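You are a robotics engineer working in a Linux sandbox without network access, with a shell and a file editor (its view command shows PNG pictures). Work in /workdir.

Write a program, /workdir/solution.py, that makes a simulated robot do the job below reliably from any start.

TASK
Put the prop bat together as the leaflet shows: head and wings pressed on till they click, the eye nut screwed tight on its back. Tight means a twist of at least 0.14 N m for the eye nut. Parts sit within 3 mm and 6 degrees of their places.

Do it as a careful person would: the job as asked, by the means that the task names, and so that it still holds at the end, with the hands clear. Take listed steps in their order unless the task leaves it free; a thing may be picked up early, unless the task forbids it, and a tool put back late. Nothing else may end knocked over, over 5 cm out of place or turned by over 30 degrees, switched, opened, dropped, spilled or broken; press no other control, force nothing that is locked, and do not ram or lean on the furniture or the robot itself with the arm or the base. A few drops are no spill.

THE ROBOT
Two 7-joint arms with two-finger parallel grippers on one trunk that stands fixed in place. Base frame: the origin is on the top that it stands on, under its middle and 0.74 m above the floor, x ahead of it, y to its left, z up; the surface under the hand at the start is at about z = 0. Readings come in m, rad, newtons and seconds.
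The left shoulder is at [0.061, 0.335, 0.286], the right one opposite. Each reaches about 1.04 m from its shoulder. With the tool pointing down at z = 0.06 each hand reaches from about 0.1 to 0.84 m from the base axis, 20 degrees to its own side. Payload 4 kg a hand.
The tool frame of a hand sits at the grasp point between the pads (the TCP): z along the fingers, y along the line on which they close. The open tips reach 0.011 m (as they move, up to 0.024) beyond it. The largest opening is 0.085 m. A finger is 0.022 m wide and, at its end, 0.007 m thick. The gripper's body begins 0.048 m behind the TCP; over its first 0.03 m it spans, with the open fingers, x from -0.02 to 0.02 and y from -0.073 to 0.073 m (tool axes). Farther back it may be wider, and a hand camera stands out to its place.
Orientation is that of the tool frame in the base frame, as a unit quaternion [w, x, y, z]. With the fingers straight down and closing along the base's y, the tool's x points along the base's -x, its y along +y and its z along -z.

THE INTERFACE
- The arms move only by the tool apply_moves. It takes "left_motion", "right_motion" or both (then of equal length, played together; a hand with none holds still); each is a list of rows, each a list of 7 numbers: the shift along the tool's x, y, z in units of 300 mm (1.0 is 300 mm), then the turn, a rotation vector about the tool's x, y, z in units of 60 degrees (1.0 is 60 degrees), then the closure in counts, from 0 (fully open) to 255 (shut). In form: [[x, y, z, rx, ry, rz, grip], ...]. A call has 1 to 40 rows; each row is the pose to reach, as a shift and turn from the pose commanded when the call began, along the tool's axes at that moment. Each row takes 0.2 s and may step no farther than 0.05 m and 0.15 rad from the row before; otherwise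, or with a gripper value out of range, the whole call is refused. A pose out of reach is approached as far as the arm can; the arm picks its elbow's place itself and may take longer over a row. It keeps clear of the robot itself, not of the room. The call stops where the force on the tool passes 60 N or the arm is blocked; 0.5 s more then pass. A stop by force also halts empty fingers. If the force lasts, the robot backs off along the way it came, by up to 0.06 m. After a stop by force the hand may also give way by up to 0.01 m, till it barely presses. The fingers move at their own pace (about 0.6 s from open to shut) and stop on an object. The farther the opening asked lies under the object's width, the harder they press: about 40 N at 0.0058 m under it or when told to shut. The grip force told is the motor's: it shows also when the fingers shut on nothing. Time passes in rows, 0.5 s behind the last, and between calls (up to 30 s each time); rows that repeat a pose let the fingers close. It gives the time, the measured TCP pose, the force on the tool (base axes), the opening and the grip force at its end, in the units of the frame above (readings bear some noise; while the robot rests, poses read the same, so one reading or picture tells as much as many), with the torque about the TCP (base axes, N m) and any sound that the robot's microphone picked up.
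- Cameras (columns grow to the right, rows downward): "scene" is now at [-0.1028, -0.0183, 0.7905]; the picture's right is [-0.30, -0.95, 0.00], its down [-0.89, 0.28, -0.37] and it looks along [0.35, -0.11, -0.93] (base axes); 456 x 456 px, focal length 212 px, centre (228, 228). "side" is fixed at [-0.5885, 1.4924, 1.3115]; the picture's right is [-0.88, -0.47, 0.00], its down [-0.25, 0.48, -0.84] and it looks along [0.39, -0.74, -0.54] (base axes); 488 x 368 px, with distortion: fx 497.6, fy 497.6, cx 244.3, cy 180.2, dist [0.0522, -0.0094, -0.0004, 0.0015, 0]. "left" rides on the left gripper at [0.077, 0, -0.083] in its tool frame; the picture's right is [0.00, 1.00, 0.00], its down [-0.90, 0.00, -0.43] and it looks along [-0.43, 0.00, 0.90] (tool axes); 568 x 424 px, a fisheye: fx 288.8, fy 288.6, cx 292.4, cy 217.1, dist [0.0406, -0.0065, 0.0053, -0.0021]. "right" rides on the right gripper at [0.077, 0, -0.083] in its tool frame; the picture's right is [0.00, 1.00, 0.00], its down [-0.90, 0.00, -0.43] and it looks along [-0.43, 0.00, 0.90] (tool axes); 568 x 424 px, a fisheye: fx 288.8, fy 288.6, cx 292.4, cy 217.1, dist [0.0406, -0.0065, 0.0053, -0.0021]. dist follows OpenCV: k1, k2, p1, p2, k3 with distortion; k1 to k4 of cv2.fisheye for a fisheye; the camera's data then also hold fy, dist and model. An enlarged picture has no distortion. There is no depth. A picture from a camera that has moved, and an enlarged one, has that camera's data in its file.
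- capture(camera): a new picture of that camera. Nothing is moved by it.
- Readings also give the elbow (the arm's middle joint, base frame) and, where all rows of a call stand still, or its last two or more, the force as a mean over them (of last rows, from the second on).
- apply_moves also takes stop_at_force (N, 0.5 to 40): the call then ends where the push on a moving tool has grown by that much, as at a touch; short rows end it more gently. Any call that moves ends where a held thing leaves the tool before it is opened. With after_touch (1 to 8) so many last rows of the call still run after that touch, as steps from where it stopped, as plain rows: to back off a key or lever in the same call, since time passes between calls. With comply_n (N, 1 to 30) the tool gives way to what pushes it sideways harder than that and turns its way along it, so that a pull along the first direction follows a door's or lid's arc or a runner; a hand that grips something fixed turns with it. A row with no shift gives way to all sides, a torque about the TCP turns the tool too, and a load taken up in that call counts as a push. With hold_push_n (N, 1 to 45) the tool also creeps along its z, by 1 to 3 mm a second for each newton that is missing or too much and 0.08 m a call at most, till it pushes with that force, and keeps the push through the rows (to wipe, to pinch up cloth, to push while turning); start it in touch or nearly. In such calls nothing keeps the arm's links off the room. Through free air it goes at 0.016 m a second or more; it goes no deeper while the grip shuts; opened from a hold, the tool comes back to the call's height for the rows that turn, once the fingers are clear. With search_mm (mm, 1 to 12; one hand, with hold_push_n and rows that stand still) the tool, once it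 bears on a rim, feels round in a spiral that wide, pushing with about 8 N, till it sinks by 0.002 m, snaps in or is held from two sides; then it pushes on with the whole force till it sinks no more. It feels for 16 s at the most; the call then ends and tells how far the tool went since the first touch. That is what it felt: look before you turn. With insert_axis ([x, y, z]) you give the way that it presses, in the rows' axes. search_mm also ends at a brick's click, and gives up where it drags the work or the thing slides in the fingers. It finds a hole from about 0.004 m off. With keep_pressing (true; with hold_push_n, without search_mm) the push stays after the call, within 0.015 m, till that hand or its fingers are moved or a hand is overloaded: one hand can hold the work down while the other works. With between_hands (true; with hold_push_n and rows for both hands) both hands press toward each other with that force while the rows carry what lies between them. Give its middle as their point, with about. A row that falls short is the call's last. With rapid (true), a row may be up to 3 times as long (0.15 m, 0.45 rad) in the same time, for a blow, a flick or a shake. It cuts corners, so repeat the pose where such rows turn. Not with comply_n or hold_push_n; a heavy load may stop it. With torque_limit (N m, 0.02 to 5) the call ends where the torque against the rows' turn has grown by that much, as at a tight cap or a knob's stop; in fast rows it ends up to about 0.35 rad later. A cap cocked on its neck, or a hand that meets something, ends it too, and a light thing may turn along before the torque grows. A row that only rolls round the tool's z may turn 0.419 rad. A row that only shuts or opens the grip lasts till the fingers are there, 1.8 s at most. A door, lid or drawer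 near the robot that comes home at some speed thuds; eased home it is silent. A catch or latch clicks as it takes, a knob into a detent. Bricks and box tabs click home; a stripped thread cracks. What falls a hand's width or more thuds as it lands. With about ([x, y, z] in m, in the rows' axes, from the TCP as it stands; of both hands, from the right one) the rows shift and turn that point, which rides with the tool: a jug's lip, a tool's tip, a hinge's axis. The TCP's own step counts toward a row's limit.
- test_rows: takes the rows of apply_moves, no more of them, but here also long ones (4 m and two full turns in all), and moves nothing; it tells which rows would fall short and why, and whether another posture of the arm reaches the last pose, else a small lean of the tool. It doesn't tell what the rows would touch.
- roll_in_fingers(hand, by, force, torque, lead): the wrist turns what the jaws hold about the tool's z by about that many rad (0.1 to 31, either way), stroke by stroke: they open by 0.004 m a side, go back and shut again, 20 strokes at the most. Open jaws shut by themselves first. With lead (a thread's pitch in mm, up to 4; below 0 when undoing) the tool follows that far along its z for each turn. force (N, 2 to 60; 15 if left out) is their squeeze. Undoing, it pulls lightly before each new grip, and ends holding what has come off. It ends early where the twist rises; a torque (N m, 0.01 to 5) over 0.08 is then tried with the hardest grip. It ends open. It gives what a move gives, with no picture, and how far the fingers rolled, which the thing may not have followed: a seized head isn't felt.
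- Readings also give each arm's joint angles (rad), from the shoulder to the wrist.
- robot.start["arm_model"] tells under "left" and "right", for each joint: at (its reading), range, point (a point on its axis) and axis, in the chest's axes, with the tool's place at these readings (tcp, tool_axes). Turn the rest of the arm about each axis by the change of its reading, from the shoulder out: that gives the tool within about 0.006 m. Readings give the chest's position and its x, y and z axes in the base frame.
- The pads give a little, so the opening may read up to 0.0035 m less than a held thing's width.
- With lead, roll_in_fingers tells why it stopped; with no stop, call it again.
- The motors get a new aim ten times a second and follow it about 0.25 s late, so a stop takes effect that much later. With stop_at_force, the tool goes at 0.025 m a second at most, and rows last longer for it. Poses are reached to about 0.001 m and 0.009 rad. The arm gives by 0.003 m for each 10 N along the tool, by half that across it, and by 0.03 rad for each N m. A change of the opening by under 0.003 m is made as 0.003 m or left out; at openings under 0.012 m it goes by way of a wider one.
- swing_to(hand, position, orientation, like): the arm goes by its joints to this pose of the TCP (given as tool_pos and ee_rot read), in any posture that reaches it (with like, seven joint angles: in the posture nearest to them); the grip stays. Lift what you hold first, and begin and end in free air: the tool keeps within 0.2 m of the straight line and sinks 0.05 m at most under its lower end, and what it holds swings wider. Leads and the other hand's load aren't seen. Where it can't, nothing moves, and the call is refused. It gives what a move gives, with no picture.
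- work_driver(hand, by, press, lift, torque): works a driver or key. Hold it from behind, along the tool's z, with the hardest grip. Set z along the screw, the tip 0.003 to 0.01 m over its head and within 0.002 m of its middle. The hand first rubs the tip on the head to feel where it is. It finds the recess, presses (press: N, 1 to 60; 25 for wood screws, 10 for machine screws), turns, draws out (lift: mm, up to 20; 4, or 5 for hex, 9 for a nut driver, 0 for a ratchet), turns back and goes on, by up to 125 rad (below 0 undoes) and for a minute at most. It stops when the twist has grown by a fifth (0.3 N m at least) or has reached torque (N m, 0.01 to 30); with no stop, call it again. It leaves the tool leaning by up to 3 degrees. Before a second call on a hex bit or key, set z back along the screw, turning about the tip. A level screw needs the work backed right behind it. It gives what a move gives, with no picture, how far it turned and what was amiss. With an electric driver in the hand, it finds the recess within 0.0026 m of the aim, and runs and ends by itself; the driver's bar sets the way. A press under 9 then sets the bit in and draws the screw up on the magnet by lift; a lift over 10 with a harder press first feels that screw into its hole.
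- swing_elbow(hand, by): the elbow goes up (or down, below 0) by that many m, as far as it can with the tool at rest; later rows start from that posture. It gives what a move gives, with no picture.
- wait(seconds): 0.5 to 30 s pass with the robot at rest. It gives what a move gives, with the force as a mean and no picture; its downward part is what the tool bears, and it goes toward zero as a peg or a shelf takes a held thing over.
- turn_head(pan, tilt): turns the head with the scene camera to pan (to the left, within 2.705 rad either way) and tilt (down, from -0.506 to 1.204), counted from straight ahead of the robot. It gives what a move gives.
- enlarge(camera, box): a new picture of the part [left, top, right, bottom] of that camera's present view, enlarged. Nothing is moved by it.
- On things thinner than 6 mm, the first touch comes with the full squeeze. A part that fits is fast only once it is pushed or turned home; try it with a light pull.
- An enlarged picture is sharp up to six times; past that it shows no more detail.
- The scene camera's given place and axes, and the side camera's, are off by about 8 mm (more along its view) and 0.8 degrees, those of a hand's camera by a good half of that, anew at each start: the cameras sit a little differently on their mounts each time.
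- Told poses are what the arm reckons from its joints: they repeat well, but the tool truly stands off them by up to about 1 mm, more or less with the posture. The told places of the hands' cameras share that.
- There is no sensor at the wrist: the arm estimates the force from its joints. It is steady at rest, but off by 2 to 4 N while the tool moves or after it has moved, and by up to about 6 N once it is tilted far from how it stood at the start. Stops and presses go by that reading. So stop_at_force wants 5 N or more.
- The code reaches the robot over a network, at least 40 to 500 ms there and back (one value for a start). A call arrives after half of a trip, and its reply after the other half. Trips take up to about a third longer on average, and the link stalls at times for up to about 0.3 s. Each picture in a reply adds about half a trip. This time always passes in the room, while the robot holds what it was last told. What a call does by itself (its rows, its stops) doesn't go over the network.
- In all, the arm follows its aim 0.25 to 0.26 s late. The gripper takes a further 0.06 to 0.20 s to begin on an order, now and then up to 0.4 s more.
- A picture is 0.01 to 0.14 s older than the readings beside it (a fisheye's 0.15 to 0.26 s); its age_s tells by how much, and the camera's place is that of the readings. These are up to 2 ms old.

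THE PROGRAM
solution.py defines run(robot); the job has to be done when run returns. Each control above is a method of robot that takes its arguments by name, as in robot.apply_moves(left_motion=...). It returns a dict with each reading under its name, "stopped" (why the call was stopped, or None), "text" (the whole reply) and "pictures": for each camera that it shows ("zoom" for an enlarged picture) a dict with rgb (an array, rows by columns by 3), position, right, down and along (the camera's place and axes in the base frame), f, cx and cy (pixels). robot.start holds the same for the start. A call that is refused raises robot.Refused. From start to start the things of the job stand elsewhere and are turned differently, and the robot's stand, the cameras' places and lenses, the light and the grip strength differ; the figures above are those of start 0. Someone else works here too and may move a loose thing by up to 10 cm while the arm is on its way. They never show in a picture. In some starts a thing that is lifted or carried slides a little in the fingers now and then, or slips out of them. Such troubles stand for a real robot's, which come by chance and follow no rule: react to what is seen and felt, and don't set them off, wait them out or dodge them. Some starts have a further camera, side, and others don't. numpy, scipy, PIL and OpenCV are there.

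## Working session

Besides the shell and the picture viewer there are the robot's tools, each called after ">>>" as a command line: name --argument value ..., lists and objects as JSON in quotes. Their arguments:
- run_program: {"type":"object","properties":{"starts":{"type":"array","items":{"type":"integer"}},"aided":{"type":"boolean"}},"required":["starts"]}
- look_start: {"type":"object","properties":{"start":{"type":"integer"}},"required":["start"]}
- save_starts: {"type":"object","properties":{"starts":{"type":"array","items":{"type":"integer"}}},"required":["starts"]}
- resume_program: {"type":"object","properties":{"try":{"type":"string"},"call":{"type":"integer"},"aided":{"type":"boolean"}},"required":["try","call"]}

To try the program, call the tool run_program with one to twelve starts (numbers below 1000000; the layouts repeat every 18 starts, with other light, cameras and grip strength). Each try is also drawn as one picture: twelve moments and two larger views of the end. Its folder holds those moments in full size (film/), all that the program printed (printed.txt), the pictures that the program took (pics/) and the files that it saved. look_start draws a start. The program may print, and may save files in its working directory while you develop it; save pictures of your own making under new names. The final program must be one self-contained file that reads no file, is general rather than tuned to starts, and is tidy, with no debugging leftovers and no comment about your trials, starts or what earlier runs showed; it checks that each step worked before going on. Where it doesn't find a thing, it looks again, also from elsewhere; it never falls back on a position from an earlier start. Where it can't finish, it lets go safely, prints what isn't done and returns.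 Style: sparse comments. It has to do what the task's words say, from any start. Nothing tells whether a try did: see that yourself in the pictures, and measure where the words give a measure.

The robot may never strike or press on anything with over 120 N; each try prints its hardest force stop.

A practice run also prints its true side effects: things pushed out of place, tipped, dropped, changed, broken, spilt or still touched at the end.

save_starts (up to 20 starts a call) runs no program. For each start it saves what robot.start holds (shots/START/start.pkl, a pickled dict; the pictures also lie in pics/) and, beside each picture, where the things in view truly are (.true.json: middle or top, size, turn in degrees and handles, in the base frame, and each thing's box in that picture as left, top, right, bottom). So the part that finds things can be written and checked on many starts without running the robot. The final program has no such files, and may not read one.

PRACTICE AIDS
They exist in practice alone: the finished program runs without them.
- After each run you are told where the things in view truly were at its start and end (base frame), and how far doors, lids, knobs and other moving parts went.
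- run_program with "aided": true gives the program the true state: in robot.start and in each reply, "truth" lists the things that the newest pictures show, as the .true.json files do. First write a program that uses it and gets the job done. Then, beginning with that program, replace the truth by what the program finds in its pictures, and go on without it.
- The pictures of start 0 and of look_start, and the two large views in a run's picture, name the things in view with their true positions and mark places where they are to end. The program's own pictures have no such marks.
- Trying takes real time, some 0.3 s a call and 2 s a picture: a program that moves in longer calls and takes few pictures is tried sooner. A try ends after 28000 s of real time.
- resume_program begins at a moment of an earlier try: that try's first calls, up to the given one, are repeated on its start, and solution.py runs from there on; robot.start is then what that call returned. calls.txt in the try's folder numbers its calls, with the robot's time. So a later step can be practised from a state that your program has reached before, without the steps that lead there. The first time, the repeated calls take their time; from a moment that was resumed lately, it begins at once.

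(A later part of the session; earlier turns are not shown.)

```bash
cd /workdir && ls && ls src dev && cat dev/build.sh && wc -l src/*.py
```

```text
__pycache__
dev
pics
runs
shots
solution.py
src
start0
dev:
base.py
bias.py
brief.py
build.sh
comp.py
d1.py
drift.py
e1.py
e10.py
e11.py
e12.py
e2.py
e3.py
e4.py
e5.py
e6.py
e7.py
e8.py
e9.py
ed.py
endchk.py
fitgeo.py
fv.py
geo.pkl
geo.py
he.pkl
ih.py
kin.py
layouts.py
lg.py
maps.pkl
ns.py
nuts.py
pl.py
pr.py
press.py
probe.py
rec.py
res.py
ring.py
seat.py
seen.py
sheet.py
slide.py
slide2.py
slide3.py
sm.py
t1.py
t10.py
t11.py
t12.py
t13.py
t14.py
t15.py
t16.py
t17.py
t18.py
t19.py
t2.py
t20.py
t21.py
t3.py
t4.py
t5.py
t6.py
t7.py
t8.py
t9.py
tr.sh
trace.py
tw.py
x1.py
x_res.py
x_reseat.py
x_test1.py
x_test2.py

src:
a_math.py
b_shapes.py
c_vision.py
d_room.py
e_arm.py
f_parts.py
g_plan.py
h_job.py
#!/bin/bash
cd /workdir
if [ "$1" = final ]; then cat src/*.py > solution.py; else cat src/*.py dev/trace.py > solution.py; fi
python -m py_compile solution.py && wc -l solution.py
   82 src/a_math.py
  132 src/b_shapes.py
  235 src/c_vision.py
   79 src/d_room.py
  289 src/e_arm.py
  120 src/f_parts.py
  195 src/g_plan.py
  568 src/h_job.py
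 1700 total
```

```bash
cd /workdir && dev/build.sh final && sed -n 1,530p solution.py
```

```text
1700 solution.py
"""Assembles the prop bat: head, left wing, right wing, eye nut."""
import copy
from collections import namedtuple

import cv2
import numpy as np
from numpy.linalg import inv, norm
from scipy import ndimage
from scipy.spatial import ConvexHull
from scipy.spatial.transform import Rotation

MM = 1e-3
DEG = np.pi / 180
UP = np.array([0.0, 0.0, 1.0])

Fit = namedtuple('Fit', 'pose matched seen')
Find = namedtuple('Find', 'pose merit')
Grasp = namedtuple('Grasp', 'pose width opening mounts cost swivel', defaults=[None])


class Setback(Exception):
    """A step did not work out and may be tried again."""


# ---------------------------------------------------------------- poses

def pose(at=(0, 0, 0), turn=(0, 0, 0)):
    T = np.eye(4)
    T[:3, :3] = Rotation.from_rotvec(turn).as_matrix()
    T[:3, 3] = at
    return T


def frame(x, y, z, at):
    T = np.eye(4)
    T[:3, :3] = Rotation.from_matrix(np.column_stack([x, y, z])).as_matrix()
    T[:3, 3] = at
    return T


def flat(x, y, yaw, z=0.0):
    return pose((x, y, z), (0, 0, yaw))


def about(point, turn):
    return pose(point, turn) @ pose(np.negative(point))


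def raised(T, dz):
    return pose((0, 0, dz)) @ T


def carry(T, points):
    return points @ np.swapaxes(T[..., :3, :3], -1, -2) + T[..., None, :3, 3]


def turn_of(T):
    return Rotation.from_matrix(T[..., :3, :3]).as_rotvec()


def yaw_of(T):
    return np.arctan2(T[1, 0], T[0, 0])


def wrap(angle):
    return (angle + np.pi) % (2 * np.pi) - np.pi


def unit(v):
    return np.asarray(v, float) / norm(v)


def apart(A, B):
    return norm(A[:3, 3] - B[:3, 3]), norm(turn_of(inv(A) @ B))


def blend(A, B, share):
    D = inv(A) @ B
    return A @ pose(D[:3, 3] * share, turn_of(D) * share)


FINGERS_DOWN = pose(turn=(np.pi, 0, 0))


# ---------------------------------------------------------------- shapes (mm)

def box(x, y, z):
    return np.array([[a, b, c] for a in x for b in y for c in z], float)


def ball(centre, radii, n=20):
    u, v = np.meshgrid(np.arange(n) * 2 * np.pi / n, np.linspace(-1, 1, n // 2 + 1)[1:-1] * np.pi / 2)
    points = np.c_[(np.cos(u) * np.cos(v)).ravel(), (np.sin(u) * np.cos(v)).ravel(), np.sin(v).ravel()]
    return centre + np.vstack([points, UP, -UP]) * radii


def rod(a, b, radius, n=12):
    axis = unit(np.subtract(b, a))
    u = unit(np.cross(axis, UP if abs(axis[2]) < 0.9 else [0, 1, 0]))
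    t = np.arange(n) * 2 * np.pi / n
    rim = radius * (np.outer(np.cos(t), u) + np.outer(np.sin(t), np.cross(axis, u)))
    return np.vstack([a + rim, b + rim])


def mirrored(hulls):
    return [h * [1, -1, 1] for h in hulls]


class Shape:
    """A union of convex hulls. Only the first ones are looked for in pictures: `extra` ones can hide their outline,
    `pale` ones stay behind it."""

    def __init__(self, hulls, extra=(), pale=(), dark=True, spots=()):
        self.dark, self.spots = dark, [h * MM for h in spots]
        self.shown, self.hiding = len(hulls), len(hulls) + len(extra)
        self.hulls = [h * MM for h in [*hulls, *extra, *pale]]
        self.points = np.vstack(self.hulls)
        self.middle = (self.points.min(0) + self.points.max(0)) / 2
        self.radius = norm(self.points - self.middle, axis=1).max()
        ends, faces = [], []
        for points in self.hulls[:self.shown]:
            hull = ConvexHull(points)
            normal = hull.equations[:, :3]
            for j in range(3):
                other = hull.neighbors[:, j]
                keep = (other > np.arange(len(other))) & ((normal * normal[other]).sum(1) < 0.99999)
                ends.append(points[hull.simplices[keep][:, [(j + 1) % 3, (j + 2) % 3]]])
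                faces.append(np.stack([normal[keep], normal[other[keep]]], 1))
        self.ends, self.faces = np.vstack(ends), np.vstack(faces)

    def centre(self, T):
        return carry(T, self.middle[None])[0]


def body_hulls():
    side = [box((4.7, 11.1), (27.8, 34.1), (53, 66.7)),
            rod((-32, 7, 55.3), (-49.8, 16.9, 54), 2), rod((-49.8, 16.9, 54), (-59.7, 14, 50), 2)]
    return [ball((-4, 0, 58), (38.6, 19.7, 17.7), 28), box((20, 57.3), (-8.8, 8.8), (46, 51.2)),
            box((-0.6, 16.6), (-39.3, 39.3), (51.8, 57.2)), box((45.7, 52), (-3.1, 3.1), (47, 60.6)),
            rod((-12, 0, 65), (-12, 0, 76.8), 7.9, 24), rod((-12, 0, 70), (-12, 0, 82.7), 2.8, 16),
            *side, *mirrored(side)]


def head_shape():
    ear = np.vstack([ball((-1.2, 10.1, 33.5), (3.6, 7.9, 6.8), 8), ball((-1.2, 15.4, 49.2), 0.4, 6)])
    eye = ball((13.2, 7.4, 27), 3, 10)
    socket = box((-7.7, 7.7), (-7.7, 7.7), (0, 11.1))
    skull, snout = ball((1.9, 0, 22.3), (14.9, 16, 13), 24), ball((15.8, 0, 18.6), (8, 7.5, 6), 16)
    return Shape([socket, skull, snout, ear, eye, *mirrored([ear, eye])], spots=[eye, *mirrored([eye])])


def wing_hulls():
    def skin(*corners):
        return np.array([[x, y, z] for x, y in corners for z in (0, 2.1)])

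    edge = [(-33.8, 8.3), (-25.8, 28.5), (-25.4, 39.5), (-29.9, 49.1), (-43.7, 61.3), (-28.2, 70.9), (-22, 80.7),
            (-24.4, 93.3), (-28.9, 103.8), (-10.1, 103.5), (-1.6, 107.3), (4.4, 114.4), (11.4, 135), (28.5, 99.2)]
    root, elbow, wrist = (2.2, 8), (8.9, 29.7), (29.1, 60.1)
    ribs = [(wrist, (37.1, 59.4)), (wrist, (-44.3, 61.1)), (wrist, (-28.8, 104.1)), (wrist, (26.8, 99.9)),
            ((26.8, 99.9), (10.3, 134.5))]
    hulls = [box((-7.7, 7.7), (-7.7, 7.7), (0, 15.3)), skin(edge[0], root, elbow), skin(edge[0], wrist, elbow),
             rod((*root, 2.8), (*elbow, 2.8), 4.4), rod((*elbow, 2.8), (*wrist, 2.8), 4.4)]
    hulls += [skin(wrist, a, b) for a, b in zip(edge, edge[1:])]
    return hulls + [rod((*a, 1.5), (*b, 1.5), 1.7, 8) for a, b in ribs]


def nut_hulls():
    def section(angle):
        t = np.arange(12) * np.pi / 6
        r = 11.4 + 3 * np.cos(t)
        return np.c_[r * np.cos(angle), 3 * np.sin(t), 21.5 + r * np.sin(angle)]

    ring = [np.vstack([section(a), section(a + np.pi / 9)]) for a in np.arange(18) * np.pi / 9]
    return [rod((0, 0, 0), (0, 0, 7.6), 8.5, 24), *ring]


def tip_reach(gap):
    """How far the finger tips stand beyond the TCP at this opening (m)."""
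    return np.sqrt(0.0575 ** 2 - (gap / 2 - 0.0057) ** 2) - 0.0332


def fingers(gap):
    h, t = gap / 2 / MM, tip_reach(gap) / MM + 0.4
    y = (h, h + 6.6)
    pad = np.vstack([box((-10.85, 10.85), y, (t - 37.3, t - 4.4)), box((-9.6, 9.6), y, (t - 1.3,)),
                     box((-6.4, 6.4), y, (t,))])
    links = [np.vstack([box((-8, 8), (h + 6, h + 13), (t - 5,)), box((-8, 8), (h + 6, h + 17), (t - 40,))]),
             np.vstack([box((-20, 20), (h + 0.5, h + 15), (t - 58,)), box((-20, 20), (6, 68), (-76,)),
                        box((-14, 14), (h + 1, h + 33), (t - 39, t - 56))])]
    palm = np.vstack([box((-20, 20), (-33, 33), (-60,)), rod((0, 0, -72), (0, 0, -90), 38)])
    return Shape([pad, *mirrored([pad])], [*links, *mirrored(links), palm])


def hand_points(gap):
    """Points on the finger tips, and on the rest of the hand up to the wrist (m)."""
    def pair(*offsets):
        return [sign * offset for offset in offsets for sign in (-1, 1)]

    h, t = gap / 2 / MM, tip_reach(gap) / MM
    wide = 65 + h / 5
    tips = box((-11, 0, 11), pair(h, h + 12), (t, t - 18))
    rest = [box((-14, 14), pair(h + 17), (t - 30,)), box((-14, 14), pair(h + 28), (t - 40,)),
            box((-16, 0, 16), pair(h / 2 + 45), (-45,)), box((-20, 0, 20), pair(wide, wide / 2), (-68,)),
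            box((60, 80, 98), (-22, 0, 22), (-78,)), box((98,), (-22, 22), (-115,)),
            box((80,), (-45, 0, 45), (-140, -165)), box((-55,), (-25, 0, 25), (-80, -120)),
            rod((0, 0, -100), (0, 0, -150), 47, 12), rod((0, 0, -200), (0, 0, -250), 48, 8),
            rod((0, 0, -295), (0, 0, -340), 55, 8)]
    return tips * MM, np.vstack(rest) * MM


def pad_points(*gaps):
    """The corners of the finger tips at these openings (m)."""
    return np.vstack([box((-0.011, 0.011), (-y, y), (tip_reach(gap),))
                      for gap in gaps for y in (gap / 2, gap / 2 + 0.007)])


# ---------------------------------------------------------------- pictures

# How far to either side of an outline its edge is looked for, round after round (mm).
FINE = (1.5, 1, 1, 0.6, 0.6)
CLOSE = (2.5, 1.5, 1, 0.6, 0.6)
USUAL = (4, 4, 2.5, 2.5, *FINE)
WIDE = (8, 8, 6, 4, 4, *CLOSE)


class Picture:
    def __init__(self, data, camera):
        self.data, self.camera = data, camera
        self.size = data['rgb'].shape[:2]
        self.log = np.log(cv2.GaussianBlur(data['rgb'].astype(np.float32), (0, 0), 1.0) + 12)
        self.hidden = np.zeros(self.size, bool)
        self.ground = np.ones(self.size, bool)

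    def project(self, points):
        return project(self.data, self.camera, points)

    def per_metre(self, point):
        return self.data['f'] / norm(point - self.camera[:3, 3])

    def cover(self, hulls, T, grow=0):
        mask = np.zeros(self.size, np.uint8)
        for hull in hulls:
            corners = np.round(self.project(carry(T, hull)).clip(-2e4, 2e4) * 16).astype(np.int32)
            cv2.fillConvexPoly(mask, cv2.convexHull(corners), 1, cv2.LINE_8, 4)
        return cv2.dilate(mask, np.ones((2 * int(grow) + 1,) * 2, np.uint8)) > 0

    def without(self, shape, T, margin=2 * MM):
        """A copy in which this shape hides what lies behind it."""
        other = copy.copy(self)
        other.hidden = self.hidden | self.cover(shape.hulls, T, 2 + margin * self.per_metre(shape.centre(T)))
        return other


def camera_of(data):
    return frame(*(data[key] for key in ('right', 'down', 'along', 'position')))


def project(lens, camera, points):
    p = carry(inv(camera), points)
    xy = p[..., :2] / np.maximum(p[..., 2:], 1e-3)
    if lens.get('model') == 'fisheye':
        r = norm(xy, axis=-1, keepdims=True) + 1e-12
        t = np.arctan(r)
        xy = xy / r * t * np.polyval([*lens['dist'][::-1], 1], t * t)
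    return xy * [lens['f'], lens.get('fy', lens['f'])] + [lens['cx'] - 0.5, lens['cy'] - 0.5]


def sample(image, uv, outside=0):
    return cv2.remap(image.astype(np.float32), np.ascontiguousarray(uv, np.float32), None, cv2.INTER_LINEAR,
                     borderMode=cv2.BORDER_CONSTANT, borderValue=(outside,) * 3)


def gradient(image):
    return np.stack([cv2.Sobel(image, cv2.CV_32F, *way) for way in ((1, 0), (0, 1))], -1) / 8


def outline(picture, shape, T, count=260):
    """Points of the shape's silhouette, their pixels and the outward directions there."""
    eye = carry(inv(T), picture.camera[None, :3, 3])[0]
    facing = np.einsum('ijk,ik->ij', shape.faces, eye - shape.ends[:, 0]) > 0
    rim = facing[:, 0] != facing[:, 1]
    ends, outward = shape.ends[rim], shape.faces[rim].sum(1)
    chord = np.diff(picture.project(carry(T, ends)), axis=1)[:, 0]
    length = norm(chord, axis=1) + 1e-9
    run = np.cumsum(length)
    at = (np.arange(3 * count) + 0.5) * run[-1] / (3 * count)
    k = np.searchsorted(run, at)
    points = ends[k, 1] + ((run[k] - at) / length[k])[:, None] * (ends[k, 0] - ends[k, 1])
    uv = picture.project(carry(T, points))
    normal = chord[k][:, ::-1] * [1, -1] / length[k, None]
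    normal *= np.sign(((picture.project(carry(T, points + 1e-4 * outward[k])) - uv) * normal).sum(1))[:, None]
    keep = sample(picture.cover(shape.hulls[:shape.hiding], T), (uv + 2 * normal)[None])[0] < 0.5
    keep[0] |= not keep.any()
    return points[keep], uv[keep], normal[keep]


def in_view(picture, shape, T):
    """The share of the shape's outline that the picture can show."""
    points = carry(T, outline(picture, shape, T)[0])
    weight = 1 / np.array([picture.per_metre(point) for point in points])
    return np.average(sample(picture.hidden, picture.project(points)[None], 1)[0] < 0.5, weights=weight)


def find_edges(picture, uv, normal, width, dark):
    """Offset and strength of the best edge within `width` pixels along each normal."""
    steps = np.arange(-width - 4, width + 4.01, 0.5)
    profile = sample(picture.log, uv[:, None] + steps[:, None] * normal[:, None], np.nan)
    slope = np.nan_to_num(2 * ndimage.gaussian_filter1d(profile, 2.0, axis=1, order=1))
    light = slope.mean(-1)
    colour = ((slope - light[..., None]) ** 2).sum(-1)
    strength = np.sqrt(light ** 2 + 9 * colour) * (np.where(light > 0, 1, 0.25) if dark else 1)
    peak = (strength >= np.roll(strength, 1, 1)) & (strength >= np.roll(strength, -1, 1)) & (abs(steps) <= width)
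    score = strength * peak * np.exp(-0.75 * (steps / width) ** 2)
    k, row = score.argmax(1).clip(1, len(steps) - 2), np.arange(len(uv))
    a, b, c = (strength[row, k + j] for j in (-1, 0, 1))
    return steps[k] + (0.25 * (a - c) / np.minimum(a - 2 * b + c, -1e-9)).clip(-0.5, 0.5), b * (score.max(1) > 0)


def fit(sights, T, doubt, widths=USUAL, pivot=None):
    """Fits the pose T to the outlines in (picture, shape) pairs.
    `doubt` says how far T may be off along and about the pivot's axes (mm, degrees)."""
    pivot = pose(sights[0][1].centre(T)) if pivot is None else pivot
    first, state = inv(pivot) @ T, np.zeros(6)
    for width in widths:
        H = np.diag(1 / np.square(np.multiply(doubt, [MM] * 3 + [DEG] * 3)))
        g = -H @ state
        matched = seen = total = 0
        for picture, shape in sights:
            points, uv, normal = outline(picture, shape, T)
            total += len(uv)
            free = sample(picture.hidden, uv[None], 1)[0] < 0.5
            if free.sum() < 8:
                continue
            points, uv, normal = points[free], uv[free], normal[free]
            scale = picture.per_metre(carry(T, points).mean(0))
            pixels = max(2.5, width * MM * scale)
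            offset, strength = find_edges(picture, uv, normal, pixels, shape.dark)
            moved = [pivot @ pose(s[:3], s[3:]) @ first for s in state + 1e-5 * np.eye(6)]
            J = ((picture.project(carry(np.array(moved), points)) - uv) * normal).sum(-1).T / 1e-5
            weight = np.minimum(strength / 0.03, 1) / (1 + (offset / (0.3 * pixels)) ** 2)
            weight /= 12 * (0.08 * MM * scale + 0.2) ** 2
            H += J.T @ (J * weight[:, None])
            g += J.T @ (weight * offset)
            matched += np.sum((abs(offset) < 0.4 * MM * scale + 0.6) & (strength > 0.02))
            seen += len(uv)
        state += np.linalg.solve(H, g)
        T = pivot @ pose(state[:3], state[3:]) @ first
    return Fit(T, matched / max(seen, 1), seen / total)


def best_fit(picture, shape, T, doubt, widths, pivot=None):
    """Like fit, but starts again from close by where the outline has caught on inner edges."""
    best = fit([(picture, shape)], T, doubt, widths, pivot)
    for way in np.vstack([picture.camera[:3, :2].T, -picture.camera[:3, :2].T]) * [1, 1, 0]:
        if 0.3 < best.matched < 0.85:
            other = fit([(picture, shape)], pose(1.5 * MM * way) @ best.pose, doubt, widths[-6:], pivot)
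            best = other if other.matched > best.matched + 0.05 else best
    return best


def spots_agree(picture, shape, T):
    """1 if the shape's red spots show just where this pose has them, down to 0.5 if not at all."""
    if not shape.spots:
        return 1.0
    red = (picture.log[..., 0] - picture.log[..., 1] > 0.65) & picture.cover(shape.hulls, T)
    pixel = (MM * picture.per_metre(T[:3, 3])) ** 2
    wrong = np.count_nonzero(red & ~picture.cover(shape.spots, T, 1.5 * pixel ** 0.5))
    for spot in shape.spots:
        centre, outward = carry(T, spot).mean(0), T[:3, :3] @ unit(spot.mean(0) - shape.hulls[1].mean(0))
        due = picture.cover([spot], T)
        if outward @ unit(picture.camera[:3, 3] - centre) > 0.3 and due.any() and not picture.hidden[due].any():
            wrong += max(0.3 * due.sum() - red[due].sum(), 0)
    return 1 - 0.5 * min(wrong / pixel / 12, 1)


def stands_free(picture, shape, T, tint):
    """1 if plain table shows all round the shape, less among clutter or on wood."""
    scale = MM * picture.per_metre(shape.centre(T))
    around = picture.cover(shape.hulls, T, 9 * scale) & ~picture.cover(shape.hulls, T, 2.5 * scale) & ~picture.hidden
    slope = norm(gradient(cv2.GaussianBlur(picture.log.mean(-1), (0, 0), 0.4 * scale)), axis=-1) * scale
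    edgy, warm = (np.count_nonzero(mask & around) / max(around.sum(), 1)
                  for mask in (slope > 0.06, warmth(picture) > tint + 0.04))
    return min(1.2 - 1.5 * edgy, 1.25 - warm, 1)


def search(picture, shape, rests, centre, reach):
    """Matches the shape's outline in each rest and heading within `reach` of a place on the table.
    Gives the best find of each rest."""
    cell = shape.radius / 22
    n, margin, sectors = int(reach / cell) + 1, 36, 16
    ticks = np.arange(-n - margin, n + margin + 1) * cell
    eye = picture.camera[:3, 3]

    def gather(images, places):
        places = np.round(places).astype(int).clip(-margin, margin) + margin
        return sum(im[v:v + 2 * n + 1, u:u + 2 * n + 1] for im, (u, v) in zip(images, places)) / len(places)

    found = []
    for rest in rests:
        middle = shape.centre(rest)
        origin = np.r_[centre[:2], middle[2]]
        uv = picture.project(origin + np.stack([*np.meshgrid(ticks, ticks), np.zeros((len(ticks),) * 2)], -1))
        blurred = cv2.GaussianBlur(picture.log.mean(-1), (0, 0), 0.3 + 0.4 * cell * picture.per_metre(origin))
        slope = np.nan_to_num(gradient(sample(blurred, uv, np.nan)))
        size = norm(slope, axis=-1)
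        weight = np.clip((size - 0.012) / 0.03, 0, 1) * (sample(picture.hidden, uv, 1) < 0.5)
        ground = sample(picture.ground, uv)
        answers = []
        for angle in np.arange(sectors) * 2 * np.pi / sectors:
            agree = slope @ np.float32([np.cos(angle), np.sin(angle)]) / (size + 1e-6)
            agree = (agree.clip(0) if shape.dark else agree) ** 6 * weight
            answers.append(cv2.GaussianBlur(cv2.dilate(agree, np.ones((3, 3))), (0, 0), 0.8))
        to_pixels = (picture.project(origin + cell * np.eye(3)[:2]) - picture.project(origin[None])).T
        best = Find(None, 0.0)
        for yaw in np.arange(0, 360, 8) * DEG:
            T = flat(*centre[:2], yaw) @ flat(*-middle[:2], 0) @ rest
            points, _, normal = outline(picture, shape, T, 50)
            ray = carry(T, points) - eye
            at = (eye + ray * (middle[2] - eye[2]) / ray[:, 2:] - origin)[:, :2] / cell
            normal = normal @ to_pixels
            normal /= norm(normal, axis=1, keepdims=True) + 1e-12
            sector = np.round(np.arctan2(normal[:, 1], normal[:, 0]) * sectors / (2 * np.pi)).astype(int) % sectors
            around = (at * 1.15 + 6 * MM / cell * normal)[::3]
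            score = gather([answers[s] for s in sector], at) * gather([ground] * len(around), around).clip(0, 0.4) / 0.4
            v, u = np.unravel_index(score.argmax(), score.shape)
            if score[v, u] > best.merit and len(points) > 15:
                best = Find(pose(((u - n) * cell, (v - n) * cell, 0)) @ T, float(score[v, u]))
        found.append(best)
    return found


def likeliest(finds):
    return max(finds, key=lambda find: find.merit)


def warmth(picture):
    return cv2.GaussianBlur(picture.log[..., 0] - picture.log[..., 2], (0, 0), 1.3)


def bare_table(picture, tint):
    """The pixels that show the table top, which has this warmth, or the blue tape on it."""
    off, light = warmth(picture) - tint, picture.log.mean(-1)
    table = (abs(off) < 0.025) & ~picture.hidden
    if table.sum() < 500:
        return np.zeros(picture.size, bool)
    usual = abs(light - np.median(light[table]) + 0.08) < 0.32
    tape = ndimage.binary_opening((off < -0.2) & usual, np.ones((3, 3)))
    labels = ndimage.label(table & usual | ndimage.binary_dilation(tape, np.ones((9, 9))) & ~picture.hidden)[0]
    return (labels > 0) & (np.bincount(labels.ravel()) > 3000)[labels]


# ---------------------------------------------------------------- the table as a map of heights

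CELL, CORNER, CELLS = 5 * MM, np.array([-0.25, -1.1]), (230, 440)
GRID = CORNER + CELL * np.indices(CELLS).transpose(1, 2, 0)


def cell_of(points):
    return tuple(((points[..., k] - CORNER[k]) / CELL + 0.5).astype(int).clip(0, CELLS[k] - 1) for k in (0, 1))


def footprint(points):
    mask = np.zeros(CELLS, np.uint8)
    corners = np.round((points[:, 1::-1] - CORNER[::-1]) / CELL * 16).astype(np.int32)
    return cv2.fillConvexPoly(mask, cv2.convexHull(corners), 1, cv2.LINE_8, 4) > 0


def widened(layer, cells):
    return cv2.dilate(layer.astype(np.float32), cv2.getStructuringElement(cv2.MORPH_ELLIPSE, (2 * cells + 1,) * 2))


def with_hulls(heights, hulls, T=np.eye(4)):
    for points in hulls:
        points = carry(T, points)
        heights = np.maximum(heights, footprint(points) * points[:, 2].max())
    return heights


def carve(views):
    """Takes for an obstacle whatever the views did not see the table through; the leaflets lean back.
    Gives the heights and the cells that show bare table."""
    def votes(z, masks):
        points = np.dstack([GRID, np.full(CELLS, z)])
        return np.sum([sample(mask, view.project(points)) > 0.5 for view, mask in zip(views, masks)], 0)

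    grounds = [view.ground for view in views]
    bare = votes(0, grounds) >= np.maximum(0.5 * votes(0, [~view.hidden for view in views]), 1)
    top = GRID[ndimage.binary_opening(bare, np.ones((7, 7)))]
    table = ndimage.binary_erosion(footprint(np.vstack([top, top + [1, 0]])), np.ones((7, 7)), border_value=1)
    solid = ndimage.binary_opening(~bare & table, np.ones((3, 3)))
    heights = solid * 0.09
    leaflets = ndimage.binary_opening(solid, np.ones((31, 1)))
    depth = np.cumsum(leaflets, 0)
    slope = np.where(leaflets, 0.02 + 2.75 * CELL * (depth - np.maximum.accumulate(depth * ~leaflets, 0)), np.inf)
    grounds = [ndimage.binary_erosion(mask, np.ones((5, 5))) for mask in grounds]
    for z in np.arange(0.09, 0.27, 0.02):
        solid &= votes(z, grounds) == 0
        heights[solid] = z + 0.02
    return np.minimum(heights, slope), table & (heights == 0)


def with_robot(heights, shoulders):
    """Puts the robot's own mast and arm bases into the map."""
    for place in [np.zeros(3), *shoulders]:
        heights = heights * (norm(GRID - place[:2], axis=-1) > 0.09)
    mast = [rod((0, 0, 0), (0, 0, 72), 56, 24), box((-100, 77), (-35, 35), (0, 110)),
            rod((-5, 0, 0), (-50, 0, 350), 25)]
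    bases = [rod(p * [1, 1, 0], p + 0.05 * UP, 0.054, 24) for p in shoulders]
    return with_hulls(heights, [h * MM for h in mast] + bases)


class Obstacles:
    """Says how near sets of points come to the things on the table: 0 is well clear, infinite is a clash."""

    def __init__(self, heights):
        self.layers = [(widened(heights, 5), 0.25), (widened(heights, 2), 2.0), (heights, np.inf)]

    def cost(self, T, points, slack=4 * MM):
        p = carry(T, points)
        cells, z = cell_of(p), np.maximum(p[..., 2], 1e-4) if slack == 0 else p[..., 2] - slack
        return np.max([np.where((layer[cells] > z).any(-1), price, 0) for layer, price in self.layers], 0)

    def hand_cost(self, T, opening):
        tips, rest = hand_points(opening)
        return np.maximum(self.cost(T, tips, 0), self.cost(T, rest))

    def bare(self, T, points):
        return ~(self.layers[0][0][cell_of(carry(T, points))] > 0).any(-1)
```

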